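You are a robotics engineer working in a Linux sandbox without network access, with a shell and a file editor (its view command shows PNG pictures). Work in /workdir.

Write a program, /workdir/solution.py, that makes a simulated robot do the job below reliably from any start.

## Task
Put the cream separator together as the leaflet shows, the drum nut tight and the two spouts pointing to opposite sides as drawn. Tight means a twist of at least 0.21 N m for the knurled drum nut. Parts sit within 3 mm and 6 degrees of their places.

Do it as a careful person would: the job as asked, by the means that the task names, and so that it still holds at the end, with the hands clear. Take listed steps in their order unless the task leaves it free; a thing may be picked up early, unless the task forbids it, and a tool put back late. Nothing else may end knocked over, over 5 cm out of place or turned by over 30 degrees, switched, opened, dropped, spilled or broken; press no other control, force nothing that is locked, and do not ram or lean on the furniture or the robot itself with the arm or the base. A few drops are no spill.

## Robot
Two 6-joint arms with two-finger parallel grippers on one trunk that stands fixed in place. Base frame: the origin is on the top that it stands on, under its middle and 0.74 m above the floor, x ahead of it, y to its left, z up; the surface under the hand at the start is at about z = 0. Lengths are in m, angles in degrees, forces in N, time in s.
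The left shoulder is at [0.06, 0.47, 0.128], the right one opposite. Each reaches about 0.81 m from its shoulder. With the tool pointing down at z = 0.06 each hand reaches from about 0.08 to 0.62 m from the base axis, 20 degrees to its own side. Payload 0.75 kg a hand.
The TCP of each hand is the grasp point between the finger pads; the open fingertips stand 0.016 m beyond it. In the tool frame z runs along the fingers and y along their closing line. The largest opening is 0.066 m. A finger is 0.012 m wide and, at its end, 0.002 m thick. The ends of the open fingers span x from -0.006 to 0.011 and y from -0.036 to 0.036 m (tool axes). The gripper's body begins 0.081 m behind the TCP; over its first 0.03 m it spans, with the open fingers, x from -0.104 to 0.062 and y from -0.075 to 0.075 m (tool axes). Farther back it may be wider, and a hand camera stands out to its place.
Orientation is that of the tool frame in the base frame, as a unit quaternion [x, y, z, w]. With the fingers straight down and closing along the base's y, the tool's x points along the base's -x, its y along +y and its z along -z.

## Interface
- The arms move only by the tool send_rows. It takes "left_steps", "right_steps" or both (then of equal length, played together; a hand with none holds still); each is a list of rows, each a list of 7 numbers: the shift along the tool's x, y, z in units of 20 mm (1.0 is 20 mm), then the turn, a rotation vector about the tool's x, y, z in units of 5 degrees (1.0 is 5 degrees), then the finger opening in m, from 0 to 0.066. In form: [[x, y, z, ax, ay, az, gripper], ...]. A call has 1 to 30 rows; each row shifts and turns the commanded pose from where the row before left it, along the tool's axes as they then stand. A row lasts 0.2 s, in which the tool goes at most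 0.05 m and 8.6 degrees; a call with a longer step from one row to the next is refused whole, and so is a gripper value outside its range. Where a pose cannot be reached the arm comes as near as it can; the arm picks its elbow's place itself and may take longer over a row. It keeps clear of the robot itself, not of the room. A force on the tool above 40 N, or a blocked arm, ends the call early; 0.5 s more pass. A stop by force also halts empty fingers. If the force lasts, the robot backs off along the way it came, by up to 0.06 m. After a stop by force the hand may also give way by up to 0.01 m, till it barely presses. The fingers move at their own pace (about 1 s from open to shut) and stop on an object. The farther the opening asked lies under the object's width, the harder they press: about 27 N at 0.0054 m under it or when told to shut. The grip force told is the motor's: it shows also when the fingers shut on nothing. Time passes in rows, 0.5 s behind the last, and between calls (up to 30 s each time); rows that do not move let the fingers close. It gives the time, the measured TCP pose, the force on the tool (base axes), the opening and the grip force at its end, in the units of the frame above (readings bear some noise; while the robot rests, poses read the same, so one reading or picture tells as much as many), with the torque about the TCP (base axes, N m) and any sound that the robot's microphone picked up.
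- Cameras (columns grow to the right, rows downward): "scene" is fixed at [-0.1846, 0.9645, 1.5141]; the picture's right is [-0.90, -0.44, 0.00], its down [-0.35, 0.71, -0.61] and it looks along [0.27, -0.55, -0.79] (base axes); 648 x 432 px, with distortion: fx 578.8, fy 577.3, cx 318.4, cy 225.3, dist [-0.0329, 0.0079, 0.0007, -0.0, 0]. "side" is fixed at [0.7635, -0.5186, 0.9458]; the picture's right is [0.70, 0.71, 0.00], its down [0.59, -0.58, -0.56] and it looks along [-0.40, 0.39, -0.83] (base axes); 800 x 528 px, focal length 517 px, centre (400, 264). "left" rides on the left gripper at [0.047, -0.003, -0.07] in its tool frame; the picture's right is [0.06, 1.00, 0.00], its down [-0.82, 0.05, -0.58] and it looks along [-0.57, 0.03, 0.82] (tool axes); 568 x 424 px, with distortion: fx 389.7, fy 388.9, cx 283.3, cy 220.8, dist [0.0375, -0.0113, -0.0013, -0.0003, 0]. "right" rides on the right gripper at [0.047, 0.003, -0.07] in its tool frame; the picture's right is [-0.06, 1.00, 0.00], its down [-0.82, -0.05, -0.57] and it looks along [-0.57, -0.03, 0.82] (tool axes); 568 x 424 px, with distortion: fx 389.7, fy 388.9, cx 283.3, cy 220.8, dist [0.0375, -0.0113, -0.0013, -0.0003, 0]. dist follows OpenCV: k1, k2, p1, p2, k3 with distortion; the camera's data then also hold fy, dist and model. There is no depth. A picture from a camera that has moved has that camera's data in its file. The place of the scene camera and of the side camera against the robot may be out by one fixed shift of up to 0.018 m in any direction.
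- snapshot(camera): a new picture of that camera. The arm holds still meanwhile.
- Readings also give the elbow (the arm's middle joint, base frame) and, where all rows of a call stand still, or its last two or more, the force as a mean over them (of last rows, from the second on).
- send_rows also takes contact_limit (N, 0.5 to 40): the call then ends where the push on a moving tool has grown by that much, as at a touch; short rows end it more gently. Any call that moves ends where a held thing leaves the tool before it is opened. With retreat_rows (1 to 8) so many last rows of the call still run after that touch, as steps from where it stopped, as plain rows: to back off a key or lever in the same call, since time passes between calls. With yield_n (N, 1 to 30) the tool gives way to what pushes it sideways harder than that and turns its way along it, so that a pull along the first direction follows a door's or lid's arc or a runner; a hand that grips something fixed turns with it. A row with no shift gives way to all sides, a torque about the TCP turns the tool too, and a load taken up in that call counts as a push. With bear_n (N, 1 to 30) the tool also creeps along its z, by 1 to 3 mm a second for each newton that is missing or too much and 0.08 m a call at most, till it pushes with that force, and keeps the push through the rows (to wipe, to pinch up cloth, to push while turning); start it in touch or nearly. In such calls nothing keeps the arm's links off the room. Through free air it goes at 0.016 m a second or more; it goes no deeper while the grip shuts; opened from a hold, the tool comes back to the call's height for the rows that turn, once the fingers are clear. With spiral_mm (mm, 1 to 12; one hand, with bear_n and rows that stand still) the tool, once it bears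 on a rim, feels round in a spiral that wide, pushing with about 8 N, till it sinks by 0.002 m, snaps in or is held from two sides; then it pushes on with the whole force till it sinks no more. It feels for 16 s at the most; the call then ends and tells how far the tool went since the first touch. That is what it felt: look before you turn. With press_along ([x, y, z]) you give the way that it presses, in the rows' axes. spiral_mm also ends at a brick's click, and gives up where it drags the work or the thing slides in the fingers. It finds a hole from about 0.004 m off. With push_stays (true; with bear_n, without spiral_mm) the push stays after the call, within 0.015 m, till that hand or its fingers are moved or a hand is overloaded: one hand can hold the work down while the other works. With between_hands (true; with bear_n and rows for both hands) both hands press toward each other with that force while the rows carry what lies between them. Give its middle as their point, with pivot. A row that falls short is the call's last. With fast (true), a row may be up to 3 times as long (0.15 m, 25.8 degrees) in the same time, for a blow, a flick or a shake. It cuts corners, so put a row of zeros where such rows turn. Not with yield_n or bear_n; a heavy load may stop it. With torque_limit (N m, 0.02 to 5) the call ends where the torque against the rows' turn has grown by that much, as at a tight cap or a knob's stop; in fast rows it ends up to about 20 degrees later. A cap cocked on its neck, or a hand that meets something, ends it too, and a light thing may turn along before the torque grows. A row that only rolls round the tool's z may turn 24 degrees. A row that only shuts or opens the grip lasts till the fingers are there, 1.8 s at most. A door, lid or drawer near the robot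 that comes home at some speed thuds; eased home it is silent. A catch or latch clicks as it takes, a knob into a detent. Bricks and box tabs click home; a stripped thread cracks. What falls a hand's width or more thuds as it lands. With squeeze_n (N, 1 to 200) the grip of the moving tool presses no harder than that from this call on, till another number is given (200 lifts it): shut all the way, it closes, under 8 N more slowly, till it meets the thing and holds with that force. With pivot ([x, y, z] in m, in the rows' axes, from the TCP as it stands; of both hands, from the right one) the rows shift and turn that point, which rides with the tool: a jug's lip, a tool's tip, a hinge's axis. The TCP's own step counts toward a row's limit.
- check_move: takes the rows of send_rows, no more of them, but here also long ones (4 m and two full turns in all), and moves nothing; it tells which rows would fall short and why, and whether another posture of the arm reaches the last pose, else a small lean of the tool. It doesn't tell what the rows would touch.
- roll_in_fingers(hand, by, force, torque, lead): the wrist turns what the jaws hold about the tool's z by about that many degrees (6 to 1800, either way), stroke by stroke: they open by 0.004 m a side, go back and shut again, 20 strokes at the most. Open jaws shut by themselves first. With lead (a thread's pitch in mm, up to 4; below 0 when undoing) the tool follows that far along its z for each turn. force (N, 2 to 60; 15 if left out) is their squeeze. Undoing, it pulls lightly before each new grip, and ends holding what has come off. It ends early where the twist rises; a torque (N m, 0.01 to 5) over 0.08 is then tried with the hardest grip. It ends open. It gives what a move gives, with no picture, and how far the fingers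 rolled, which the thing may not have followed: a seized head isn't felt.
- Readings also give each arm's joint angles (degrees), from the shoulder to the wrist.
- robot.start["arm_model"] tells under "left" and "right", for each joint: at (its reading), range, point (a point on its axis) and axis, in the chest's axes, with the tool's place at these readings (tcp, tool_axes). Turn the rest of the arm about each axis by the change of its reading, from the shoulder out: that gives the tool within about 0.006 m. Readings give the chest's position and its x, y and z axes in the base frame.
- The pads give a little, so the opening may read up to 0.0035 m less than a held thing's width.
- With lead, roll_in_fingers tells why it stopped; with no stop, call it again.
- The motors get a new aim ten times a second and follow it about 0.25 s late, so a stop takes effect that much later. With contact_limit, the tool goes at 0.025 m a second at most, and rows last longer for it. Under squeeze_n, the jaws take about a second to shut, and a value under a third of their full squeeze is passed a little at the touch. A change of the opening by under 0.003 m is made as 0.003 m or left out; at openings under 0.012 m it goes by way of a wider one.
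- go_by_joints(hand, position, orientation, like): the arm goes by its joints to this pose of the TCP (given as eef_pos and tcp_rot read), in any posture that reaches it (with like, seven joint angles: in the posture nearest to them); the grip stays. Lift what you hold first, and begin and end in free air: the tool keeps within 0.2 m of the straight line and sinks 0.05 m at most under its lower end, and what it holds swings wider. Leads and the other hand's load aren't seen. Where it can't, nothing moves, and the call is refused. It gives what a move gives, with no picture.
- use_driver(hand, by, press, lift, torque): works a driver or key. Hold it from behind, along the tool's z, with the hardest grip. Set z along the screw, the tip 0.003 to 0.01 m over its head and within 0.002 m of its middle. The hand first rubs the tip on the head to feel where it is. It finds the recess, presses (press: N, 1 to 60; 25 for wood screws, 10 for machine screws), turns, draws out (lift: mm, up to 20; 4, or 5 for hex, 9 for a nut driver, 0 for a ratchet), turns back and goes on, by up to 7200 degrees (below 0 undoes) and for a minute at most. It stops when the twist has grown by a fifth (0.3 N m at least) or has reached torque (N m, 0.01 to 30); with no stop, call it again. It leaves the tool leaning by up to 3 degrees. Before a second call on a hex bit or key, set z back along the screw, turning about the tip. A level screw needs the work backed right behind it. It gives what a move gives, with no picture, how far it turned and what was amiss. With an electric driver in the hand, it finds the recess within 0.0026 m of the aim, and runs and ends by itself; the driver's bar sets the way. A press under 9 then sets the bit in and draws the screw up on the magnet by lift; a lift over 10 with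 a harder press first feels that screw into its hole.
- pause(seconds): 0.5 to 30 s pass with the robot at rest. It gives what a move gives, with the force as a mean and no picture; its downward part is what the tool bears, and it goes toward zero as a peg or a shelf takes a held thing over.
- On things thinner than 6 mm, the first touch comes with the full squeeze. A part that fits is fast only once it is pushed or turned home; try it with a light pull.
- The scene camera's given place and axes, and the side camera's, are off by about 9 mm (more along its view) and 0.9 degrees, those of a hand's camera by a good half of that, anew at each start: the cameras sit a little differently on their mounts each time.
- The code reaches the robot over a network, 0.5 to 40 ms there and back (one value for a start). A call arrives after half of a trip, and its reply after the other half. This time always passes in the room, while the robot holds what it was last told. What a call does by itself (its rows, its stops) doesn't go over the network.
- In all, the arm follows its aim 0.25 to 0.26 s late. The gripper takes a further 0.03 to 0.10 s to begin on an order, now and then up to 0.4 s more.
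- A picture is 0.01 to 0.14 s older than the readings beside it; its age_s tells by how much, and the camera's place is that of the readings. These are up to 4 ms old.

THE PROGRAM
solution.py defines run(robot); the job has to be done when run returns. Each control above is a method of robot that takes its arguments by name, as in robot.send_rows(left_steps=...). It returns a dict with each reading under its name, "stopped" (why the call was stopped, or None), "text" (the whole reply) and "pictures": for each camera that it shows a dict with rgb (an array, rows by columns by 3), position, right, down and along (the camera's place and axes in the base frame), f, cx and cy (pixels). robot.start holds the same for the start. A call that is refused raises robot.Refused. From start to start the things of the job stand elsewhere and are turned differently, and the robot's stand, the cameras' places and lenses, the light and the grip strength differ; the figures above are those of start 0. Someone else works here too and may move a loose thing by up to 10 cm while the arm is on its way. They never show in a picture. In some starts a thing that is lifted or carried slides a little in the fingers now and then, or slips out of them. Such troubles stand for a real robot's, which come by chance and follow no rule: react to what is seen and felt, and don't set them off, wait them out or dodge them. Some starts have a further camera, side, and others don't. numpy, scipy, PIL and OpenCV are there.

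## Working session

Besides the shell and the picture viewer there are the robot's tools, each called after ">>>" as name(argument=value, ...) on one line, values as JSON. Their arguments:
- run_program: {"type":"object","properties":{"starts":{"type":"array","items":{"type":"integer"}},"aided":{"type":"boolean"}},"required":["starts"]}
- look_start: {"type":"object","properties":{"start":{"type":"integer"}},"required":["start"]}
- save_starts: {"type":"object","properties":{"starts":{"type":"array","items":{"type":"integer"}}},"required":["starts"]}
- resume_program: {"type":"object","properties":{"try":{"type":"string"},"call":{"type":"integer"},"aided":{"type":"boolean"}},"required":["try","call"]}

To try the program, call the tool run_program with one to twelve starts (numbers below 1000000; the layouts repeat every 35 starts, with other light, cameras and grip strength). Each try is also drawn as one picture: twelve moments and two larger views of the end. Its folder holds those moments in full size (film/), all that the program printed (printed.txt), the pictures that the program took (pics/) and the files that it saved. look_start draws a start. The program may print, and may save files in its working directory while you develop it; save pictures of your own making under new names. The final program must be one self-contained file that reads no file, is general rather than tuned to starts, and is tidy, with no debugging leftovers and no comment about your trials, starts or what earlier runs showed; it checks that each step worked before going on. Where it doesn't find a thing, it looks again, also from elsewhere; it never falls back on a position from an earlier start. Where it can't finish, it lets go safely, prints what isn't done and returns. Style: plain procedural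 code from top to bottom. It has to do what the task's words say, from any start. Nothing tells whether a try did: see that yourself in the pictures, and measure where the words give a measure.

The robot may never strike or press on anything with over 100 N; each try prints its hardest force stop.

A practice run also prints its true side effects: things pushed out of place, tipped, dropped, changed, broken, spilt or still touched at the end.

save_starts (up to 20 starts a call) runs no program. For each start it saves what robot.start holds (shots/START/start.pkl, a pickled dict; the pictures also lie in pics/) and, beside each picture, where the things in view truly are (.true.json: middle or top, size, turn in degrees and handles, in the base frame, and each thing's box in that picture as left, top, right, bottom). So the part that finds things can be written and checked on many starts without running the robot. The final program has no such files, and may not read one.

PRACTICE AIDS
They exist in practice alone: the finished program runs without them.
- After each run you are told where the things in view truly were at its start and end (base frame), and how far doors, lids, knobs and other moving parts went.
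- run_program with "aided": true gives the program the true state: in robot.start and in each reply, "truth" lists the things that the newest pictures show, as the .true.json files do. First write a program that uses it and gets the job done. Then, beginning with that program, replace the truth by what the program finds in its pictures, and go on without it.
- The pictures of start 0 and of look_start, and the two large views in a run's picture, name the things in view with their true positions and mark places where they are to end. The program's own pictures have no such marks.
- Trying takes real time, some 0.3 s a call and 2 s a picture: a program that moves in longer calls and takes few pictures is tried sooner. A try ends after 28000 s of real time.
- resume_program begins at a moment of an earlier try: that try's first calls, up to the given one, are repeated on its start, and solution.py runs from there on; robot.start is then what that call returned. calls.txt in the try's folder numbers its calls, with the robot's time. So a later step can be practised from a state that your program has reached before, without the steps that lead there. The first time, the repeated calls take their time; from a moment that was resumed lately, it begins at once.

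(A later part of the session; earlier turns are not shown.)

```bash
cd /workdir; cat src/35_room.py src/40_motion.py
```

```text
# ---------------------------------------------------------------------------------------------
# Keeping clear of things

TIPS = np.array([3.9, 0.0, 16.0])      # the middle between the fingertips, in the tool's frame
FAR = 40.0                             # wider gaps all count the same
HAND_BOXES = np.array([[(-22, -76, -108), (24, 76, -81)], [(24, -12, -92), (64, 12, -66)],
                       [(-106, -32, -145), (-22, 32, -83)], [(-40, -35, -230), (35, 35, -108)]], float)


def box_points(box, step=16):
    points = grid(*[np.linspace(low, high, int((high - low) / step) + 2) for low, high in box.T])
    return points[((points == box[0]) | (points == box[1])).any(1)]


def hand_points(opening, tips=True):
    """Points all over the hand, in the tool's frame."""
    points = [box_points(box) for box in HAND_BOXES]
    for back in (0, 6) * tips + (12, 18, 25, 33, 42, 52, 62, 74, 86):
        flare = min(back, 60)
        across = np.linspace(-1 - 0.37 * flare, 8.8 + 0.2 * flare + 10 * (back > 50), 3 + back // 25)
        faces = opening / 2 + np.array([0.1 * flare, 1.5 + 0.433 * flare])
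        points.append(grid(across, np.r_[faces, -faces], [TIPS[2] - back]))
    return np.vstack(points)


def shape_points(form):
    """Points all over a shape, in its own frame."""
    points = [] if form.box is None else [box_points(form.box, 12)]
    for start, end in zip(form.profile, form.profile[1:]):
        for r, z in np.linspace(start, end, int(length(end - start) / 15) + 1, endpoint=False):
            angles = np.linspace(0, 2 * np.pi, int(r / 2.2) + 5)
            points.append(np.c_[r * np.cos(angles), r * np.sin(angles), np.full(len(angles), z)])
    return np.vstack(points)


def load_points(arm):
    """Points all over the hand and what it holds."""
    points = hand_points(arm.width if arm.held else max(arm.opening, arm.width))
    return np.vstack([points, carry(arm.hold, shape_points(arm.held.shape))]) if arm.held else points


def gaps_to(thing, points):
    """How far each point is from a thing."""
    form, own = thing.shape, local(thing.pose, points)
    gaps = np.full(points.shape[:-1], FAR)
    if len(form.profile):
        if form.distances is None:
            free = np.ones((int(2 * (form.height + 2 * FAR)), int(2 * (form.radius + FAR))), np.uint8)
            cv2.fillPoly(free, [np.round(2 * (form.closed + [0, FAR])).astype(np.int32)], 0)
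            form.distances = cv2.distanceTransform(free, cv2.DIST_L2, 5) / 2
        rows, columns = form.distances.shape
        gaps = form.distances[np.clip(2 * (own[..., 2] + FAR) + 0.5, 0, rows - 1).astype(int),
                              np.minimum(2 * np.hypot(own[..., 0], own[..., 1]) + 0.5, columns - 1).astype(int)]
    if form.box is not None:
        gaps = np.minimum(gaps, length(own - np.clip(own, *form.box)))
    return gaps


def present(w, *but):
    return [thing for thing in w.things if thing.state != "gone" and not any(thing is other for other in but)]


def other_arm(w, arm):
    return w.arms[HANDS[1 - HANDS.index(arm.hand)]]


def arm_points(arm, q, cloud):
    """Points all over the forearm, and those of a cloud that rides with the tool."""
    tool, axes, joints = chain(arm.hand, q)
    sides = 35 * np.array([axes[2], np.cross(axes[2], axes[3])])
    forearm = np.linspace(joints[2], joints[3], 11)[:, None] + np.vstack([sides, -sides])
    return carry(arm.stand, np.vstack([carry(tool, cloud), forearm.reshape(-1, 3)]))


def room(w, arm, path, cloud, *but):
    """For each of these joint angles, the narrowest gap between the arm and what is around it."""
    points = np.array([arm_points(arm, q, cloud) for q in path])
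    low, high = points.min((0, 1)), points.max((0, 1))
    gaps = np.minimum(points[..., 2].min(1) - w.floor, FAR)
    for thing in present(w, arm.held, *but) + w.fixtures:
        form = thing.shape
        middle = carry(thing.pose, Z * form.height / 2)
        if form.box is not None or (length(middle - np.clip(middle, low, high))
                                    < np.hypot(form.radius, form.height / 2) + FAR):
            gaps = np.minimum(gaps, gaps_to(thing, points).min(1) - 5 * (thing.name == "tap"))
    other = other_arm(w, arm)
    if other.held:
        tree = cKDTree(arm_points(other, true_joints(other), load_points(other)))
        gaps = np.minimum(gaps, tree.query(points, distance_upper_bound=2 * FAR)[0].min(1) - 20)
    return gaps


# ---------------------------------------------------------------------------------------------
# Moving the soft arms

WIDE = 66.0
SAG = np.array([0, -0.22, -0.11, -1.0, -0.7, 0]) * DEG        # per N m of weight on the joint
FRICTION = np.array([0.17, 0.49, 0.82, 0.16, 0.33, 0.23]) * DEG
FRICTION_PER_LOAD = np.array([0, 0.1, -0.09, 0, 0, 0]) * DEG
LEAST_MOVE = np.array([0.05, 0.06, 0.06, 0.1, 0.08, 0.1]) * DEG   # a joint sticks on anything less
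ROW_SHIFT, ROW_TURN = 48.0, 8.3 * DEG
MARGIN = 20.0                                                 # the gap that is kept on the way


def make_arm(hand):
    return Record(hand=hand, read=None, width=WIDE, opening=WIDE, command=None, lost=True,
                  goal=None, side=np.zeros(6), trail=np.zeros((2, 6)), twist=0.0,
                  errors=np.zeros(17), offsets=np.zeros(6), stand=np.eye(4),
                  told_mount=None, seen_mount=None, mount=None, mount_quality=-1.0, blank=None,
                  held=None, hold=None, unsure=None)


def take_reading(w, reading):
    for hand, arm in w.arms.items():
        arm.read = read_joints(reading, hand)
        arm.width = 1000 * reading[hand + "_gripper_width"]
        arm.twist = read_pose(reading, hand)[:3, 2] @ reading[hand + "_moment"]
    return reading


def trailing(arm, q):
    """How far each joint's aim has to be ahead of the joint to move it backward and forward."""
    pose, axes, points = chain(arm.hand, q)
    shoulder, elbow, wrist = points[1:4]
    centres = np.array([(shoulder + elbow) / 2, (elbow + wrist) / 2, wrist + 80 * pose[:3, 2]])
    masses = np.array([0.8, 0.7, 0.8]) * (np.arange(3) >= np.array([[3], [0], [1], [2], [2], [3]]))
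    levers = np.einsum("jm,jmk->jk", masses, centres - points[:, None]) / 1000
    load = (np.cross(levers, -9.81 * Z) * axes).sum(1)
    friction = FRICTION + FRICTION_PER_LOAD * np.abs(load)
    return SAG * load + np.array([-friction, friction]) + arm.trail


def renew_aim(w, arm):
    """In free air, sets the arm's aim outright, since rows drift and after a stop it is known only roughly."""
    try:
        take_reading(w, w.robot.go_by_joints(
            hand=arm.hand, position=(arm.command[:3, 3] / 1000).tolist(),
            orientation=Rotation.from_matrix(arm.command[:3, :3]).as_quat().tolist(),
            like=np.insert(arm.read * JOINT_SIGNS[arm.hand] / DEG, 2, 0).tolist()))
        arm.lost, arm.goal = False, None
    except w.robot.Refused:
        pass


def send_poses(w, arm, poses, **options):
    """Sends the arm's aim through these poses."""
    rows, aims = [], [arm.command]
    for pose in poses:
        shift, spin = pose[:3, 3] - aims[-1][:3, 3], turn_between(aims[-1], pose)
        count = int(max(length(shift) / ROW_SHIFT, length(spin) / ROW_TURN)) + 1
        for _ in range(count):
            axes = aims[-1][:3, :3]
            rows.append(np.r_[shift @ axes / 20 / count, spin @ axes / (5 * DEG) / count,
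                              arm.opening / 1000].round(9).tolist())
            aims.append(moved(aims[-1], shift / count, spin / count))
    for first in range(0, len(rows), 30):
        before = chain(arm.hand, arm.read)[0]
        reading = take_reading(w, w.robot.send_rows(**{arm.hand + "_steps": rows[first:first + 30]}, **options))
        now = chain(arm.hand, arm.read)[0]
        if "bear_n" in options:
            aims[-1] = moved(aims[first], now[:3, 3] - before[:3, 3], turn_between(before, now))
            arm.lost, arm.goal = True, None
        elif reading["stopped"]:
            arm.command, arm.lost, arm.goal = now, True, None
            raise Mishap(reading["stopped"].split(";")[0])
    arm.command = aims[-1]


def drive(w, arm, path, free=True):
    """Takes the arm through these true joint angles, aiming ahead by what each joint trails.
    In free air it learns from where the arm ends."""
    if arm.goal is None:
        arm.goal, arm.side = arm.read, np.zeros(6)
    goals, aims = [arm.goal], []
    for q in path:
        goal = q - arm.offsets
        going = np.abs(goal - arm.goal) > LEAST_MOVE
        arm.goal, arm.side = np.where(going, goal, arm.goal), np.where(going, np.sign(goal - arm.goal), arm.side)
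        back, forth = trailing(arm, goal)
        aims.append(goal + (forth + back) / 2 + arm.side * (forth - back) / 2)
        goals.append(arm.goal)
    send_poses(w, arm, [chain(arm.hand, aim)[0] for aim in aims + aims[-1:]])
    if free and not arm.lost:
        ways = np.ptp(goals, axis=0)
        miss = np.clip(goal - arm.read, -DEG, DEG) * (ways > 0)
        arm.trail += np.where([arm.side < 0, arm.side > 0], 0.5, 0.25 if ways.max() > 10 * DEG else 0.0) * miss


def set_fingers(w, arm, opening, squeeze=200):
    arm.opening = opening
    send_poses(w, arm, [arm.command], squeeze_n=squeeze)


def eased(count):
    """Shares of a way for so many rows, with a soft start and end."""
    speeds = np.minimum(np.minimum(np.arange(count) + 0.7, np.arange(count)[::-1] + 0.35), 2)
    return np.cumsum(speeds) / speeds.sum()


def joint_path(arm, start, end):
    """Joint angles from start to end, moving all joints evenly."""
    poses = [tool_pose(arm, q) for q in np.linspace(start, end, 4)]
    far = sum(max(length(b[:3, 3] - a[:3, 3]) / 36, length(turn_between(a, b)) / (7.4 * DEG))
              for a, b in zip(poses, poses[1:]))
    return [start + (end - start) * share for share in eased(int(far + 2.5))]


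def straight_path(arm, start, end, pace):
    """Joint angles along the straight line between two tool poses, at so many mm a row."""
    shift, spin = end[:3, 3] - start[:3, 3], turn_between(start, end)
    far = max(length(shift) / pace, length(spin) / (5 * DEG))
    path = [joints_for(arm, moved(start, shift * share, spin * share)) for share in eased(int(far + 2.2))]
    if any(q is None for q in path):
        raise Mishap("a place is out of reach")
    return path


def glide(w, arm, pose, pace=12.0, free=True):
    """Moves the tool straight to a pose."""
    drive(w, arm, straight_path(arm, tool_pose(arm), pose, pace), free)


def rise(w, arm, pose, height, free=False):
    """Takes the tool straight up to so high above this pose, or as far as the arm reaches."""
    for height in np.arange(height, 3, -3):
        if joints_for(arm, raised(pose, height)) is not None:
            return glide(w, arm, raised(pose, height), 7, free)


def run_up(arm, pose, point, height):
    """A pose above this one from which all joints come to it in motion, so that none sticks.
    The given point of the tool comes straight down."""
    centre = carry(pose, point)
    outward = unit((centre - SHOULDER[arm.hand]) * [1, 1, 0])
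    return raised(turned_about(pose, centre, 1.2 * DEG * outward), height)


def settle(w, arm, pose, point, across, up, tries=5):
    """Comes down to a pose again and again, until a point of the tool is near enough to its place."""
    for attempt in range(tries):
        miss = carry(pose, point) - carry(tool_pose(arm), point)
        if length(miss[:2]) < across * (1 + 0.12 * attempt) and abs(miss[2]) < up:
            return
        start = run_up(arm, pose, point, 9)
        drive(w, arm, straight_path(arm, tool_pose(arm), start, 12) + straight_path(arm, start, pose, 3.5))


def lifted(arm, q, height, reach):
    """Joint angles with the tool at least this high and the wrist at most this far out."""
    pose = chain(arm.hand, q)[0]
    pose[2, 3] = max(pose[2, 3], height)
    wrist = pose[:3, 3] - WRIST_TO_TOOL * pose[:3, 2] - SHOULDER[arm.hand]
    reach = min(reach, np.sqrt(max(588 ** 2 - wrist[2] ** 2, 100)))
    pose[:2, 3] -= unit(wrist[:2]) * max(length(wrist[:2]) - reach, 0)
    q = unchain(arm.hand, pose)
    return np.clip(q, *(JOINT_RANGE + arm.offsets + np.array([[3], [-3]]) * DEG))


def waypoints(arm, q):
    """Joint angles to pass on a way from or to these: higher, nearer to the shoulder, or aside."""
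    pose = tool_pose(arm, q)
    shifts = np.vstack([grid((-80, 0, 80), (-80, 0, 80), (5, 50)), grid((-35, 0, 35), (-35, 0, 35), [20]),
                        np.outer((-50, -110, -170), pose[:3, 2])])
    aside = [joints_for(arm, moved(pose, shift)) for shift in shifts]
    return ([lifted(arm, q, *limits) for limits in grid((110, 160, 210, 260, 320, 380), (600, 400, 280))]
            + [q for q in aside if q is not None and joint_room(arm, q) > 3 * DEG])


def clear_way(w, arm, start, goal):
    """The shortest path that keeps the margin to everything, or most of it, if there is one. Near
    its ends the gap may be as narrow as it is there."""
    cloud = load_points(arm)
    stops = np.array([start, goal, *np.unique(np.round(waypoints(arm, start) + waypoints(arm, goal), 3), axis=0)])
    places, ends = np.array([tool_pose(arm, q)[:3, 3] for q in stops]), room(w, arm, stops[:2], cloud)

    def margins(path):
        ways = length(np.array([tool_pose(arm, q)[:3, 3] for q in path])[:, None] - places[:2])
        return room(w, arm, path, cloud) / np.clip((0.7 * ends + 0.2 * ways).min(1), 1, MARGIN)

    rows = 2.5 + np.maximum(length(places[:, None] - places) / 36, np.abs(stops[:, None] - stops).max(2) / (7 * DEG))
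    kept, checked = np.minimum.outer(*[np.r_[1, margins(stops[1:])]] * 2), set()
    for least in (1, 0.7, 0.4):
        while (onward := dijkstra(rows * (kept >= least), indices=1, return_predecessors=True)[1])[0] >= 0:
            legs = [(0, onward[0])]
            while legs[-1][1] != 1:
                legs.append((legs[-1][1], onward[legs[-1][1]]))
            for a, b in set(legs) - checked:
                kept[a, b] = kept[b, a] = margins(np.linspace(stops[a], stops[b], int(2 * rows[a, b]))[1:]).min()
                checked.add((a, b))
            if all(kept[leg] >= least for leg in legs):
                return [q for a, b in legs for q in joint_path(arm, stops[a], stops[b])]
    return None


def travel(w, arm, pose):
    """Takes the tool to a pose, clear of everything. Where it is hemmed in, it first goes straight up."""
    if arm.lost:
        renew_aim(w, arm)
    goal = joints_for(arm, pose)
    if goal is None:
        raise Mishap("a place is out of reach")
    for _ in range(4):
        path = clear_way(w, arm, true_joints(arm), goal)
        if path:
            return drive(w, arm, path)
        if room(w, arm, [true_joints(arm)], load_points(arm))[0] > MARGIN:
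            break
        rise(w, arm, tool_pose(arm), 35)
    raise Mishap("there is no clear way")


def around_shoulder(arm, bearing, reach, height, yaw=0.0, tilt=0.0):
    return frame(SHOULDER[arm.hand] * [1, 1, 0] + turn(bearing * Z) @ [reach, 0, height],
                 pointing(bearing + yaw, tilt))


def park(w, arm):
    travel(w, arm, around_shoulder(arm, 0, 260, 260))


def take_turn(w, arm):
    """Makes this the arm that works; the other one waits at its own side."""
    if w.working is not None and w.working is not arm:
        park(w, w.working)
    w.working = arm
    return arm
```

```bash
cd /workdir; cat src/50_model.py src/60_finding.py
```

```text
# ---------------------------------------------------------------------------------------------
# Calibrating the arms on what their cameras see

ERROR_SIZES = np.r_[[3 * DEG] * 6, [4.0] * 3, [0.4 * DEG] * 2, [0.3] * 3, [0.2 * DEG] * 3]
PLAY = np.array([0.06, 0.06, 0.08, 0.1, 0.1, 0.1]) * DEG      # what a joint differs from view to view


def find_mount(arm, picture):
    """Measures where the hand's camera sits, from the open fingers in its picture."""
    view = make_view(picture)
    if arm.told_mount is None:
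        arm.told_mount = invert(chain(arm.hand, arm.read)[0]) @ view.told
    view.pose = arm.told_mount
    fingers = shape("black", edges=mirrored(polyline(*finger_corners(arm.width))))
    poses = ranked_poses(view, fingers, [frame(shift) for shift in grid(*[span(16, 8)] * 3)],
                         grid(*[span(4.2, 0.6)] * 3))
    fits = [fit_pose(view, fingers, pose, (), spread(5.0, 0.4 * DEG), (3, 3, 2, 2, 1.5, 1, 1, 1))
            for pose in poses[:30]]
    fit = max(filter(None, fits), key=lambda fit: fit.quality)
    if fit.quality > arm.mount_quality:
        arm.seen_mount = arm.mount = invert(fit.pose) @ arm.told_mount
        arm.mount_quality = fit.quality
        arm.blank = Record(focal=view.focal, centre=view.centre, lens=view.lens, size=view.size,
                           covered=finger_cover(view, arm))


def finger_cover(view, arm):
    """The pixels that the hand's own fingers cover."""
    bare = Record(**{**vars(view), "pose": arm.mount})
    corners = finger_corners(arm.width)
    flare = corners[0] + [[0, 60, -40], [3, 60, -14], [3, 6.3, -14]]
    root = corners[-1] + np.array([[-9, 2.5, -24], [0, 60, -24]])
    cover = np.zeros(view.rgb.shape[:2], np.uint8)
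    for side in (1, -1):
        pixels = project(bare, np.vstack([flare, corners, root]) * [1, side, 1])
        cv2.fillPoly(cover, [pixels.round().astype(np.int32)], 1)
    return cv2.dilate(cover, cv2.getStructuringElement(cv2.MORPH_ELLIPSE, (9, 9)))


def hand_view(arm, picture):
    view = make_view(picture)
    view.arm, view.q = arm, unchain(arm.hand, view.told @ invert(arm.told_mount))
    view.play, view.sightings = np.zeros(6), []
    view.pose, view.covered = camera_pose(view)[0], finger_cover(view, arm)
    return view


def camera_pose(view):
    """Where the camera was by the calibration, and its twist for each of the arm's errors."""
    arm = view.arm
    tool, axes, points = chain(arm.hand, view.q + arm.errors[:6] + view.play)
    tool = arm.stand @ tool
    camera = tool @ arm.mount
    turns = np.vstack([axes @ arm.stand[:3, :3].T, X, Y, tool[:3, :3].T])
    pivots = np.vstack([carry(arm.stand, points), [SHOULDER[arm.hand]] * 2, [camera[:3, 3]] * 3])
    twists = np.zeros((17, 6))
    twists[np.r_[:6, 9:11, 14:17]] = np.c_[np.cross(pivots, turns), turns]
    twists[6:9, :3], twists[11:14, :3] = np.eye(3), tool[:3, :3].T
    return camera, twists


def loosened(weight, ray, across, along):
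    """The weight of a measured pose with some more doubt across its ray and, as a share, along it."""
    doubts = spread(across, 0.25 * DEG)
    doubts[:3, :3] += np.outer(ray, ray) * along ** 2
    return np.linalg.solve(np.eye(6) + weight @ doubts, weight)


def make_sighting(view, thing, fit):
    """A fit as a measurement in the camera's axes, no surer than shapes are known."""
    ray = fit.pose[:3, 3] - view.pose[:3, 3]
    weight = loosened(fit.information, ray, 0.1 + 0.0004 * length(ray), 0.004)
    axes = np.kron(np.eye(2), view.pose[:3, :3])
    return Record(thing=thing, pose=invert(view.pose) @ fit.unbiased, weight=axes.T @ weight @ axes, trust=1.0)


def add_sighting(view, thing, fit):
    view.sightings.append(make_sighting(view, thing, fit))


def calibrate(w, rounds=2):
    """Adjusts the arms' errors and the places of the things that were seen standing."""
    views = [view for view in w.views if view.sightings]
    things = list({id(s.thing): s.thing for view in views for s in view.sightings}.values())
    column = {id(thing): 34 + 2 * index for index, thing in enumerate(things)}
    size = 34 + 2 * len(things)
    prior = np.r_[ERROR_SIZES, ERROR_SIZES, [300.0] * (size - 34)] ** -2
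    for _ in range(rounds):
        matrix, pull, plays = np.diag(prior), np.zeros(size), []
        pull[:34] = -prior[:34] * np.r_[w.arms["left"].errors, w.arms["right"].errors]
        for view in views:
            view.pose, twists = camera_pose(view)
            axes = np.kron(np.eye(2), view.pose[:3, :3])
            used = np.r_[17 * HANDS.index(view.arm.hand) + np.arange(17),
                         [column[id(s.thing)] + k for s in view.sightings for k in (0, 1)]]
            block, force = np.zeros((len(used),) * 2), np.zeros(len(used))
            for index, sighting in enumerate(view.sightings):
                pose = view.pose @ sighting.pose
                gap = np.r_[sighting.thing.pose[:3, 3] - pose[:3, 3], pose[1, 2], -pose[0, 2], 0]
                rows = np.zeros((len(used), 6))
                rows[:17] = twists
                rows[:17, :3] += np.cross(twists[:, 3:], pose[:3, 3])
                rows[17 + 2 * index:19 + 2 * index, :2] = -np.eye(2)
                weight = axes @ sighting.weight @ axes.T
                if view.adjusted:
                    sighting.trust = 1 / (1 + gap @ weight @ gap / 16)
                weighted = rows @ weight * sighting.trust
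                block, force = block + weighted @ rows.T, force + weighted @ gap
            play = np.linalg.solve(block[:6, :6] + np.diag(PLAY ** -2),
                                   np.c_[force[:6] - view.play / PLAY ** 2, block[:6]])
            matrix[np.ix_(used, used)] += block - block[:, :6] @ play[:, 1:]
            pull[used] += force - block[:, :6] @ play[:, 0]
            plays.append((used, play))
        spreads = np.linalg.inv(matrix)
        step = spreads @ pull
        for view, (used, play) in zip(views, plays):
            view.play, view.adjusted = view.play + play[:, 0] - play[:, 1:] @ step[used], True
        for thing in things:
            thing.pose[:2, 3] += step[column[id(thing)]:][:2]
        for index, arm in enumerate(w.arms.values()):
            own = slice(17 * index, 17 * index + 17)
            errors = arm.errors = arm.errors + step[own]
            shoulder = frame(SHOULDER[arm.hand])
            arm.stand = moved(shoulder, errors[6:9], np.r_[errors[9:11], 0]) @ invert(shoulder)
            arm.mount = moved(arm.seen_mount, errors[11:14], errors[14:17])
    w.spreads, w.columns = spreads, column
    for view in w.views:
        view.pose = camera_pose(view)[0]
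        view.arm.offsets = view.arm.errors[:6] + view.play


def doubt(w, view, thing):
    """How far a thing may be from where a view should show it, by what the calibration knows."""
    twists = camera_pose(view)[1]
    rows = np.zeros((len(w.spreads), 3))
    rows[17 * HANDS.index(view.arm.hand):][:17] = twists[:, :3] + np.cross(twists[:, 3:], thing.pose[:3, 3])
    if id(thing) in w.columns:
        rows[w.columns[id(thing)]:][:2, :2] = -np.eye(2)
    return 2 + 2.5 * np.sqrt(np.linalg.eigvalsh(rows.T @ w.spreads @ rows).max())


# ---------------------------------------------------------------------------------------------
# Finding things

TABLE = np.array([[-40.0, -680.0], [760.0, 600.0]])           # where a thing can be reached at all
MIDDLE = np.array([370.0, -30.0, 0.0])                        # where both hands reach well
LOOSE_FIT = spread(8.0, 4 * DEG)


def make_thing(name, pose, state="standing"):
    return Record(name=name, shape=SHAPES[name], pose=pose, state=state, hits=0.0, misses=0, turned=False, tried=[])


def convincing(view, form, fit, quality=0.55):
    return fit is not None and fit.quality > quality and colour_share(view, form, fit) > 0.55


def all_round(fit):
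    """Whether edges of all directions bear a fit out, and not only one or two long lines."""
    groups = (np.arctan2(*fit.normals.T) % np.pi * 3.99 / np.pi).astype(int)
    return ((np.bincount(groups, fit.matched, 4) + 1) / (np.bincount(groups, minlength=4) + 2)).min() > 0.3


def merit(fit):
    """Ranks fits that differ in how much of a shape they cover."""
    return fit.quality * np.sqrt(fit.share) * len(fit.pixels) ** 0.15


def upright(pose, form):
    return frame([pose[0, 3], pose[1, 3], form.rest])


def locate(view, form, pose, reach, others=()):
    """Fits a shape that is within reach of this pose. A fit from the pose itself is preferred."""
    widths = (2.5, 2, 1.5, 1.5, 1, 1)
    direct = fit_pose(view, form, pose, others, LOOSE_FIT, widths)
    if direct and direct.quality > 0.85:
        return direct
    tilts = grid(*[span(min(reach / 6, 6), 3) * DEG] * 2, [0])
    while True:
        shifts = sight_shifts(view, pose, reach, reach)
        pose = ranked_poses(view, form, [moved(pose, spin=tilt) for tilt in tilts], shifts, others)[0]
        if reach < 12:
            break
        reach /= 3
    found = fit_pose(view, form, pose, others, LOOSE_FIT, widths)
    return found if not direct or (found and found.quality > direct.quality + 0.03) else direct


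def best_fit(view, form, fit, poses, shifts, others=()):
    """The best of a given fit and of those that begin at these poses and shifts."""
    rivals = [fit_pose(view, form, pose, others, LOOSE_FIT, (4, 4, 3, 2, 1.5, 1.5, 1, 1))
              for pose in ranked_poses(view, form, poses, shifts, others)[:8]]
    return max(filter(None, [fit, *rivals]), default=None,
               key=lambda rival: (rival.quality - (0.27 if rival is fit else 0.3)) * len(rival.pixels))


def red_place(view):
    """Where a view shows a large red patch in the middle of the table, if it does."""
    red = cv2.morphologyEx((colour_maps(view)["red"] & (view.covered == 0)).astype(np.uint8),
                           cv2.MORPH_CLOSE, np.ones((15, 15)))
    _, _, stats, centres = cv2.connectedComponentsWithStats(red)
    places = pixels_on_level(view, centres[1:], SHAPES["base"].height / 2)
    areas = stats[1:, 4] * (length(places - view.pose[:3, 3]) / view.focal[0]) ** 2
    areas[length(places - MIDDLE) > 230] = 0
    return places[areas.argmax()] * [1, 1, 0] if areas.max(initial=0) > 2500 else None


def sight_base(view, place):
    """Fits the base near this place in a view, which need not be calibrated yet."""
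    fit = locate(view, SHAPES["base"], frame(place), 40)
    return fit if convincing(view, SHAPES["base"], fit) and fit.share > 0.7 else None


def sight_known(w, view, target=None):
    """Measures the things that the view should show, and counts for each whether it does."""
    for thing in present(w):
        if (thing.state in ("held", "loose") or length(thing.pose[:3, 3] - view.pose[:3, 3]) > 560
                or sighting_of(view, thing)):
            continue
        others = present(w, thing)
        share = visible_edges(view, thing.shape, thing.pose, others)[2]
        if share < (0.1 if thing is target else 0.25 if thing.state == "seated" else 0.45):
            continue
        reach = doubt(w, view, thing)
        fit = locate(view, thing.shape, thing.pose, reach, others)
        if (convincing(view, thing.shape, fit, 0.45 if thing is target else 0.55)
                and length((fit.pose - thing.pose)[:2, 3]) < 4 + 2 * reach):
            add_sighting(view, thing, fit)
            thing.hits, thing.misses = thing.hits + fit.quality * fit.share, 0
        elif share > 0.8:
            thing.misses += 1


def sighting_of(view, thing):
    return next((sighting for sighting in view.sightings if sighting.thing is thing), None)


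def candidates(view, form, free, stances):
    """The poses at which a shape lies best on the view's edges, the best first. Each is one of
    these stances, shifted over the table."""
    middles, eye, found = [carry(stance, Z * form.height / 2) for stance in stances], view.pose[:3, 3], []
    level, wanted = np.mean(middles, 0)[2], free & (direction_maps(view).max(0) > 70)
    for pixel in grid(np.arange(36, view.size[0] + 26, 71), np.arange(36, view.size[1] + 26, 71)):
        centre = pixels_on_level(view, pixel[None], level)[0]
        far = length(centre - eye)
        margin = 36 + form.radius * view.focal[0] / far * 0.7
        (left, top), (right, bottom) = np.maximum(pixel - margin, 0).astype(int), (pixel + margin).astype(int)
        if far > 600 or wanted[top:bottom, left:right].sum() < 25:
            continue
        shifts = pixels_on_level(view, pixel + grid(span(36, 2), span(36, 2)), level) - centre
        for stance, middle in zip(stances, middles):
            pose = moved(stance, (centre - middle) * [1, 1, 0])
            points, tangents = outline(form, local(pose, eye), 5 * far / view.focal[0])
            if len(points) < 10:
                continue
            pick = np.linspace(0, len(points) - 1, 70).astype(int)
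            points, tangents = carry(pose, points[pick]), tangents[pick] @ pose[:3, :3].T
            normals = unit(project(view, points + 0.1 * tangents) - project(view, points))[:, ::-1] * [1, -1]
            scores = edge_scores(view, points, normals, shifts, 4)
            for _ in range(2):
                best = scores.argmax()
                found.append((scores[best], moved(pose, shifts[best])))
                scores[length(shifts - shifts[best]) < form.radius] = 0
    return [pose for score, pose in sorted(found, key=lambda entry: -entry[0])
            if score > 0.15 and (pose[:2, 3] > TABLE[0]).all() and (pose[:2, 3] < TABLE[1]).all()]


def apart(form, poses, count, each=1):
    """The first so many of these poses, with no more than some of them, all leaning differently,
    at any one place."""
    kept, places, axes = [], np.zeros((0, 3)), np.zeros((0, 3))
    for pose in poses:
        place = carry(pose, Z * form.height / 2)
        there = length(places - place) < form.radius
        if there.sum() < each and (axes[there] @ pose[:3, 2] < np.cos(12 * DEG)).all():
            kept, places, axes = kept + [pose], np.vstack([places, place]), np.vstack([axes, pose[:3, 2]])
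        if len(kept) == count:
            break
    return kept


def unexplained(view, colour):
    """Which pixels have this colour and show neither a finger nor a thing that the view measured."""
    free = (view.covered == 0).astype(np.uint8)
    for sighting in view.sightings:
        points = visible_edges(view, sighting.thing.shape, sighting.thing.pose)[0]
        if len(points) and colour in ("white", "black", sighting.thing.shape.colour):
            hull = cv2.convexHull(project(view, points).astype(np.int32))
            cv2.polylines(cv2.fillConvexPoly(free, hull, 0), [hull], True, 0, 9)
    return (free > 0) & colour_maps(view)[colour]


def overlap(first, second):
    apart = length(first.pose[:2, 3] - second.pose[:2, 3])
    return apart < 0.8 * (first.shape.radius + second.shape.radius)


def sight_new(w, view, names):
    """Looks for things of these kinds in a calibrated view and adds them to the known ones."""
    known, found = present(w), []
    for name in names:
        form = SHAPES[name]
        poses = candidates(view, form, unexplained(view, form.colour), [frame(Z * form.rest)])
        for pose in apart(form, poses, 12 if name == "disc" else 3):
            thing = make_thing(name, pose)
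            if any(overlap(thing, s.thing) and s.thing.hits > 1.5 for s in view.sightings):
                continue
            others = [other for other in known if not overlap(thing, other)]
            fit = locate(view, form, thing.pose, 5, others)
            if (convincing(view, form, fit, 0.6) and fit.share > 0.55 and lean_of(fit.pose) < 7 * DEG
                    and abs(fit.pose[2, 3] - form.rest) < 12):
                thing.pose, thing.hits = upright(fit.pose, form), fit.quality * fit.share
                found.append((merit(fit), thing, fit))
    for _, thing, fit in sorted(found, key=lambda entry: -entry[0]):
        rivals = [other for other in present(w) if other.state != "held" and overlap(thing, other)]
        if all(other.misses and (other.hits < 1.5 or other.name == thing.name) for other in rivals):
            for other in rivals:
                other.state = "gone"
            w.things.append(thing)
            add_sighting(view, thing, fit)


def lowest(form, pose):
    """The height of a shape's lowest point."""
    return pose[2, 3] + (form.profile @ [-np.sin(lean_of(pose)), pose[2, 2]]).min()


def grounded(view, form, pose):
    """A fitted pose, brought nearer along the line of sight if it lies below the table."""
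    sunk, ray = min(lowest(form, pose), 0), pose[:3, 3] - view.pose[:3, 3]
    return moved(pose, ray * sunk / (view.pose[2, 3] - sunk))


def foreign(w, view, name):
    """Which pixels have a part's colour, and show no channel or edge of a known thing, nor the
    leaflet above where the part can cover it. Edges that hardly fit a part of the same kind are
    left, as another may lie on that."""
    known = np.zeros(view.covered.shape, np.uint8)
    for thing in present(w) + [w.leaflet]:
        fit = thing is not w.leaflet and fit_pose(view, thing.shape, thing.pose, present(w, thing))
        if fit and (thing.name != name or fit.quality > 0.72):
            known[tuple(np.clip(fit.pixels + 0.5, 0, view.size - 1).astype(int).T[::-1])] = 1
        if thing.shape.box is not None:
            points = carry(thing.pose, box_points(thing.shape.box))
            above = SHAPES[name].radius * 2 if thing is w.leaflet else 8
            points = points[(points[:, 2] > above) & (local(view.pose, points)[:, 2] > 10)]
            if len(points):
                cv2.fillConvexPoly(known, cv2.convexHull(project(view, points).astype(np.int32)), 1)
    tinted = colour_maps(view)[SHAPES[name].colour].astype(np.uint8)
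    return (cv2.dilate(tinted, np.ones((7, 7))) > cv2.dilate(known, np.ones((5, 5)))) & (view.covered == 0)


def shrunk(view, free, scale):
    """A smaller copy of a view, in which only edges on the free pixels count."""
    size = (view.size * scale).astype(int)
    rgb, shown = (cv2.resize(image, size, interpolation=cv2.INTER_AREA) for image in (view.rgb, free.astype(np.uint8)))
    return Record(rgb=rgb, covered=1 - shown, directions=None, pose=view.pose, size=size,
                  focal=view.focal * size / view.size, centre=(view.centre + 0.5) * size / view.size - 0.5,
                  lens=view.lens)


def stances_of(name, step):
    """The ways in which a part may lie on something, so many degrees apart. A tall part does not
    stay on its head, and a ring looks the same from both sides."""
    form = SHAPES[name]
    most = 91 if name in ("seal", "nut") else 116 if form.height > 2.1 * form.radius else 181
    poses = [frame(rotation=turn(lean * np.array([np.cos(way), np.sin(way), 0])))
             for lean in np.arange(0, most, step) * DEG
             for way in np.linspace(0, 2 * np.pi, int(360 / step * np.sin(lean)) + 1, endpoint=False)]
    return [raised(pose, 6 - lowest(form, pose)) for pose in poses]


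def fallen_fits(w, view, name, near=None):
    """The fits of a part in any posture to what no known thing explains in a view, the best first.
    Near a given place the search is finer."""
    form, free, fits = SHAPES[name], foreign(w, view, name), []
    size = np.hypot(form.radius, form.height / 2)
    if near is None:
        stances, scale = stances_of(name, 10), 0.07 * view.pose[2, 3] / size
    else:
        far, pixels = length(near - view.pose[:3, 3]), grid(*map(np.arange, view.size))
        free &= length(pixels - project(view, near)).reshape(view.size).T < (size + 25) * view.focal[0] / far
        stances, scale = stances_of(name, 7.5), 0.085 * far / size
    small = shrunk(view, free, min(scale, 1))
    poses = [pose for pose in candidates(small, form, small.covered == 0, stances)
             if gaps_to(w.leaflet, carry(pose, Z * form.height / 2)) > 0]
    for pose in apart(form, poses, 24, 6 if near is None else 16):
        middle = carry(pose, Z * form.height / 2)
        leans = [turned_about(pose, middle, pose[:3, :3] @ lean) for lean in grid(*[span(6, 3) * DEG] * 2, [0])]
        fit = best_fit(view, form, None, leans, sight_shifts(view, pose, 0.12 * size + 2, 20), present(w))
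        fit = fit and locate(view, form, fit.pose, 4, present(w))
        if convincing(view, form, fit) and all_round(fit) and fit.share > 0.45 and -22 < lowest(form, fit.pose) < 50:
            fit.pose = grounded(view, form, fit.pose)
            fits.append(fit)
    return sorted(fits, key=lambda fit: -merit(fit))


def mark_scores(w, views, name, poses):
    """How well a thing's marks lie on edges of these views at each of these poses."""
    edges = np.array(MARKS[name], float)
    counts = np.clip(length(edges[:, 1] - edges[:, 0]) / 6, 1, 14).astype(int)
    points = np.vstack([start + (end - start) * ((np.arange(count) + 0.5) / count)[:, None]
                        for (start, end), count in zip(edges, counts)])
    tangents = np.repeat(unit(edges[:, 1] - edges[:, 0]), counts, axis=0)
    poses = np.array(poses)
    points = np.einsum("pij,nj->pni", poses[:, :3, :3], points) + poses[:, None, :3, 3]
    tangents = np.einsum("pij,nj->pni", poses[:, :3, :3], tangents)
    total, count = np.zeros(len(poses)), np.zeros(len(poses))
    for view in views:
        pixels = project(view, points)
        shown = in_sight(view, pixels) & (local(view.pose, points)[..., 2] > 10)
        if len(poses) < 1000:
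            shown[shown] = unhidden(points[shown], view.pose[:3, 3], present(w))
        along = project(view, points[shown] + 0.1 * tangents[shown]) - pixels[shown]
        layers = np.round(np.arctan2(-along[:, 0], along[:, 1]) * 12 / np.pi).astype(int) % 12
        column, row = (pixels[shown] + 0.5).astype(int).T
        scores = np.zeros(shown.shape)
        scores[shown] = direction_maps(view)[layers, row, column] / 255
        if SHAPES[name].colour in ("blue", "yellow"):
            tinted = cv2.dilate(colour_maps(view)[SHAPES[name].colour].astype(np.uint8), np.ones((5, 5)))
            scores[shown] *= tinted[row, column]
        total, count = total + scores.sum(1), count + shown.sum(1)
    return total / (count + 0.7 * points.shape[1])


def find_yaw(w, thing, views):
    """Turns a thing about its axis to where its marks are seen. Tells whether they are, clearly."""
    yaws = span(45 if thing.name in ("base", "bottom") else 180, 1) * DEG
    scores = mark_scores(w, views, thing.name, [thing.pose @ frame(rotation=turn(yaw * Z)) for yaw in yaws])
    best = yaws[scores.argmax()]
    near = np.abs(wrap(yaws - best)) < 3.5 * DEG
    if scores.max() < max(0.1, 2 * np.median(scores)):
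        return False
    yaw = best + np.average(wrap(yaws - best)[near], weights=scores[near] ** 3)
    thing.pose[:3, :3], thing.turned = thing.pose[:3, :3] @ turn(yaw * Z), True
    return True


def find_leaflet(w, views):
    """Finds the leaflet's stand from its foot and side edges."""
    def best(places, count):
        poses = [frame([x, y, 0], turn(yaw * DEG * Z)) for x, y, yaw in places]
        return places[np.argsort(-mark_scores(w, views, "leaflet", poses))[:count]]

    views = [view for view in views if view.pose[0, 2] > 0]
    lines = best(grid(np.arange(480, 760, 2), [0], span(24, 1)), 12)
    places = np.vstack([line + grid([0], span(200, 2), [0]) @ turn(line[2] * DEG * Z).T for line in lines])
    x, y, yaw = best(places, 1)[0]
    return make_thing("leaflet", frame([x, y, 0], turn(yaw * DEG * Z) @ LEAFLET_LEAN))
```

```bash
cd /workdir; cat src/65_looking.py src/90_main.py
```

```text
# ---------------------------------------------------------------------------------------------
# Looking around

CAMERA = np.array([47.0, 0.0, -70.0])                         # in the tool's frame
SIGHT = unit(np.array([-0.42, 0.0, 0.9]))                     # from the camera past the fingertips
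CELLS = np.array([cell for cell in grid(np.arange(0, 750, 30), np.arange(-660, 601, 30), [25])
                  if 130 < min(length((cell - shoulder)[:2]) for shoulder in SHOULDER.values()) < 700])


def snapshot(w, arm):
    picture = w.robot.snapshot(camera=arm.hand)["pictures"][arm.hand]
    if arm.mount_quality < 0.93 and arm.width > WIDE - 1:
        find_mount(arm, picture)
    for view in w.views:
        view.light = view.directions = view.colours = None
    w.views.append(hand_view(arm, picture))
    return w.views[-1]


def forget_pictures(w):
    for view in w.views:
        view.rgb = view.light = view.directions = view.colours = view.covered = None


def missing(w):
    """The kinds of things of which not all are known for sure."""
    names = [step.name for step in STEPS] + ["holder"]
    sure = [thing.name for thing in present(w)
            if thing.state != "standing" or (thing.hits > 1.2 and thing.misses < 2)]
    return [name for name in dict.fromkeys(names) if sure.count(name) < names.count(name)]


def forget(w, thing):
    """Notes that a thing has left its place. What it was laid out on stays behind."""
    if thing.state != "standing" or thing.hits > 1.2:
        w.last_seen[thing.name] = thing.pose[:3, 3] * [1, 1, 0]
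        if thing.state == "standing" and thing.shape.rest:
            stand = "seal stand" if thing.name == "seal" else "peg"
            w.fixtures.append(make_thing(stand, frame(w.last_seen[thing.name])))
    thing.state = "gone"


def weed(w):
    """Drops the things that were seen by mistake, or twice, or have turned up elsewhere."""
    standing = [thing for thing in present(w, w.base) if thing.state == "standing"]
    for thing in sorted(standing, key=lambda thing: thing.hits):
        kin = [other for other in present(w, thing) if other.name == thing.name]
        surplus = sum(other.hits > 1.2 and not other.misses for other in kin) >= max(
            sum(step.name == thing.name for step in STEPS), 1)
        if (thing.misses > 1.1 * thing.hits or (surplus and (thing.misses or thing.hits < 1.2))
                or any(other.state == "standing" and overlap(thing, other) for other in kin)):
            forget(w, thing)


def study(w, view, target=None):
    """Measures all that a view shows, looks in it for what is missing, and calibrates the arm.
    Once the survey is over, a missing part is no longer expected on a stand."""
    sight_known(w, view, target)
    calibrate(w)
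    weed(w)
    names = [name for name in missing(w) if not (w.leaflet and SHAPES[name].rest)]
    if names:
        sight_new(w, view, names)
        calibrate(w)
    return view


def looking_at(target, axes, distance):
    return frame(target - axes @ (CAMERA + distance * SIGHT), axes)


def bearing_of(arm, place):
    offset = place - SHOULDER[arm.hand]
    return np.arctan2(offset[1], offset[0])


def view_from(w, arm, pose):
    """The view that the open hand would have at this pose; None if it cannot get there."""
    q = joints_for(arm, pose)
    if q is None or joint_room(arm, q) < 3 * DEG or room(w, arm, [q], hand_points(WIDE))[0] < 18:
        return None
    return Record(**vars(arm.blank), pose=pose @ arm.mount, q=q, arm=arm, tool=pose)


def look_from(w, place):
    """Takes a picture from a place that view_from gave; None if the hand does not get there."""
    try:
        take_turn(w, place.arm).opening = WIDE
        travel(w, place.arm, place.tool)
    except Mishap:
        return None
    return snapshot(w, place.arm)


def look_closely(w, arm, thing, yaw, tilt, level=0.5, back=0.0):
    """Takes a picture of a thing from close by, with the hand turned about like this if it can be.
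    The camera aims at this share of the thing's height and stands so much farther back."""
    form, best = thing.shape, (np.inf, None)
    target = carry(thing.pose, Z * form.height * level)
    near = 125 + 1.2 * form.radius + 0.45 * form.height + back
    options = grid(span(180, 30) * DEG, np.arange(-12, 61, 12) * DEG, (0, 40, 100))
    costs = np.abs(options - [0, tilt, 0]) @ [1 / (30 * DEG), 1 / (16 * DEG), 1 / 40]
    for cost, (swing, lean, farther) in sorted(zip(costs, options), key=lambda entry: entry[0]):
        if cost >= best[0]:
            break
        view = view_from(w, arm, looking_at(target, pointing(yaw + swing, lean), near + farther))
        if view:
            share = visible_edges(view, form, thing.pose, present(w, thing))[2]
            best = min(best, (cost + 12 * max(0.8 - share, 0), view.tool), key=lambda entry: entry[0])
    if best[1] is None:
        raise Mishap(f"the {thing.name} cannot be looked at")
    arm.opening = WIDE
    travel(w, arm, best[1])
    return snapshot(w, arm)


def coverage(w, view):
    """How well a view shows each cell of the table, from 0 to 0.9."""
    eye, shown = view.pose[:3, 3], local(view.pose, CELLS)[:, 2] > 0
    for offset in (22 * X, -22 * X, 22 * Y, -22 * Y):
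        shown &= in_sight(view, project(view, CELLS + offset))
    shown[shown] = unhidden(CELLS[shown], eye, [thing for thing in present(w) if thing.shape.height > 50])
    return shown * np.clip((600 - length(CELLS - eye)) / 200, 0, 0.9)


def lookouts(w, arm):
    """Views of the table from all over an arm's reach."""
    inward, views = -np.sign(SHOULDER[arm.hand][1]), []
    for bearing, yaw in grid(np.arange(-45, 91, 15) * inward, (-45, 0, 45)) * DEG:
        for reach, height, tilt in ((190, 220, -22), (260, 250, -12), (350, 260, -8), (440, 240, -6),
                                    (480, 230, 2), (360, 340, 0)):
            view = view_from(w, arm, around_shoulder(arm, bearing, reach, height, yaw, tilt * DEG))
            if view:
                view.shown = coverage(w, view)
                views.append(view)
    return views


def search(w, found, unseen, limit):
    """Looks over the table, first where most is unseen, until found is true of a view."""
    places = [view for arm in w.arms.values() for view in lookouts(w, arm)]

    def worth(place):
        way = np.abs(place.q - true_joints(place.arm)).max() / (40 * DEG)
        return place.shown @ unseen / (3 + way + 4 * (place.arm is not w.working))

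    for _ in range(min(limit, len(places))):
        view = look_from(w, places.pop(int(np.argmax([worth(place) for place in places]))))
        if view and found(study(w, view)):
            return
        unseen = unseen * (1 - coverage(w, view)) if view else unseen
        for thing in present(w):
            if thing.state == "standing" and thing.hits <= 1.2 and not thing.misses:
                unseen[length((CELLS - thing.pose[:3, 3])[:, :2]).argmin()] += 4


def confirmed_pose(w, name, views, fits):
    """Of these fits to the last view, the pose that the first view bears out best, if any."""
    form, best = SHAPES[name], (0, None)
    for fit in fits:
        if not (convincing(views[-1], form, fit, 0.55) and all_round(fit) and fit.share > 0.45
                and lowest(form, fit.pose) > -9):
            continue
        pose = grounded(views[-1], form, fit.pose)
        back = fit_pose(views[0], form, pose, present(w), spread(2.0, 2 * DEG))
        known = any(length((other.pose - pose)[:3, 3]) < 6 and other.pose[:3, 2] @ pose[:3, 2] > 0.98
                    for other in present(w))
        if convincing(views[0], form, back, 0.5) and length((back.pose - pose)[:3, 3]) < 6 and not known:
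            best = max(best, (merit(fit) + merit(back) + 0.05 * pose[2, 2], pose), key=lambda entry: entry[0])
    return best[1]


def sight_fallen(w, view, name):
    """Looks in a view for a part that lies anyhow, and makes sure of it from close by and from another side."""
    form, fits = SHAPES[name], fallen_fits(w, view, name)
    for pose in apart(form, [fit.pose for fit in fits if merit(fit) > 1.15], 2):
        thing, middle = make_thing(name, pose, "loose"), carry(pose, Z * form.height / 2)
        yaw = np.arctan2(*(middle - view.pose[:3, 3])[1::-1])
        yaw += 50 * DEG * np.sign(wrap(bearing_of(view.arm, middle) - yaw))
        try:
            close = study(w, look_closely(w, view.arm, thing, yaw, 24 * DEG, back=20))
        except Mishap:
            continue
        if name not in missing(w):
            return
        rivals = [locate(close, form, fit.pose, 11, present(w)) for fit in fits
                  if length((fit.pose - pose)[:3, 3]) < 2 * form.radius]
        thing.pose = confirmed_pose(w, name, (view, close), rivals + fallen_fits(w, close, name, middle))
        if thing.pose is not None:
            return w.things.append(thing)


def find_again(w, name, limit):
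    """Searches for a part that has fallen or was moved, first around where it was last."""
    def found(view):
        if name in missing(w):
            sight_fallen(w, view, name)
        return name not in missing(w)

    way = length((CELLS - w.last_seen.get(name, MIDDLE))[:, :2])
    search(w, found, 0.02 + np.exp(-(way / 110) ** 2), limit)


def find_base(w, arm, guess):
    """Looks at the base from three sides, which gives the arm its first calibration. Until then
    the hand aims by where its own pictures show red."""
    seen, options = [], grid(span(48, 12), (6, 14, 22, 30)) * DEG
    for attempt in range(16):
        if guess is None:
            guess = MIDDLE + [-40 * (attempt // 6), 120 * np.sin(2 * attempt), 0]
        side = np.array([(0, 22), (48, 6), (-48, 6)][(attempt + len(seen)) // 2 % 3]) * DEG
        poses = [looking_at(guess + 40 * Z, pointing(bearing_of(arm, guess) + swing, tilt), 255)
                 for swing, tilt in options[np.argsort(length(options - side))]]
        place = next(filter(None, (view_from(w, arm, pose) for pose in poses)), None)
        view = place and look_from(w, place)
        guess = view and red_place(view)
        fit = guess is not None and sight_base(view, guess)
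        if fit:
            if w.base is None:
                w.base = make_thing("base", upright(fit.pose, SHAPES["base"]), "seated")
                w.things.append(w.base)
            add_sighting(view, w.base, fit)
            calibrate(w, 3)
            seen, guess = seen + [view], w.base.pose[:3, 3]
        if len(seen) == 3:
            break
    if len(seen) < 2:
        raise Mishap(f"the {arm.hand} hand does not find the base")
    for view in seen:
        study(w, view)


def survey(w):
    """Calibrates both arms and finds the base, the leaflet and the parts."""
    for arm in w.arms.values():
        travel(w, arm, around_shoulder(arm, arm.read[0], 260, 260))
        park(w, arm)
    guess = red_place(make_view(w.robot.snapshot(camera="scene")["pictures"]["scene"]))
    for arm in w.arms.values():
        find_base(w, arm, w.base.pose[:3, 3] if w.base else guess)
    unseen = np.prod([1 - coverage(w, view) for view in w.views], axis=0)
    search(w, lambda view: not set(missing(w)) - {"holder"}, unseen, 24)
    for thing in present(w):
        if thing.name in MARKS and thing.name != "bottom":
            find_yaw(w, thing, [view for view in w.views if sighting_of(view, thing)])
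    w.leaflet, w.floor = find_leaflet(w, w.views), 0.0
    w.fixtures.append(w.leaflet)
    forget_pictures(w)


# ---------------------------------------------------------------------------------------------
# The job

def wake(robot):
    fixtures = [make_thing("pole", frame())] + [make_thing("arm foot", frame(place * [1, 1, 0]))
                                                for place in SHOULDER.values()]
    w = Record(robot=robot, arms={hand: make_arm(hand) for hand in HANDS}, working=None, things=[], views=[],
               fixtures=fixtures, floor=100.0, base=None, leaflet=None, last_seen={}, stack=[], plan=None,
               placed=None, measured=None)
    take_reading(w, robot.start)
    for hand, arm in w.arms.items():
        arm.command = read_pose(robot.start, hand)
        find_mount(arm, robot.start["pictures"][hand])
    return w


def persist(w, action, step):
    """Does something for a step of the leaflet, beginning anew after each mishap or broken fit."""
    for attempt in range(14):
        try:
            if attempt and w.plan:
                back_off(w)
            return action(w, step)
        except (Mishap, ValueError, IndexError) as trouble:
            reason = str(trouble)
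    raise Mishap(reason)


def check_spout(w, step):
    point_spout(w, step, next(thing for thing in w.stack if thing.name == step.name))


def clear_hands(w):
    """Sets down what a hand still holds and takes the hands aside."""
    arm = w.working
    for action in (lambda: w.plan and back_off(w), lambda: arm.held and put_down(w, arm), lambda: park(w, arm)):
        try:
            action()
        except Mishap as mishap:
            print(f"The {arm.hand} hand may not be clear: {mishap}.")


def run(robot):
    w = wake(robot)
    try:
        survey(w)
        for step in STEPS:
            persist(w, do_step, step)
        for step in STEPS:
            if step.yaw is not None:
                persist(w, check_spout, step)
        print("The cream separator is put together.")
    except Mishap as mishap:
        undone = dict.fromkeys(step.name for step in STEPS[len(w.stack):]) or ["the way the spouts point"]
        print(f"Stopped, since {mishap}. Not done: {', '.join(undone)}.")
    if w.working:
        clear_hands(w)
```

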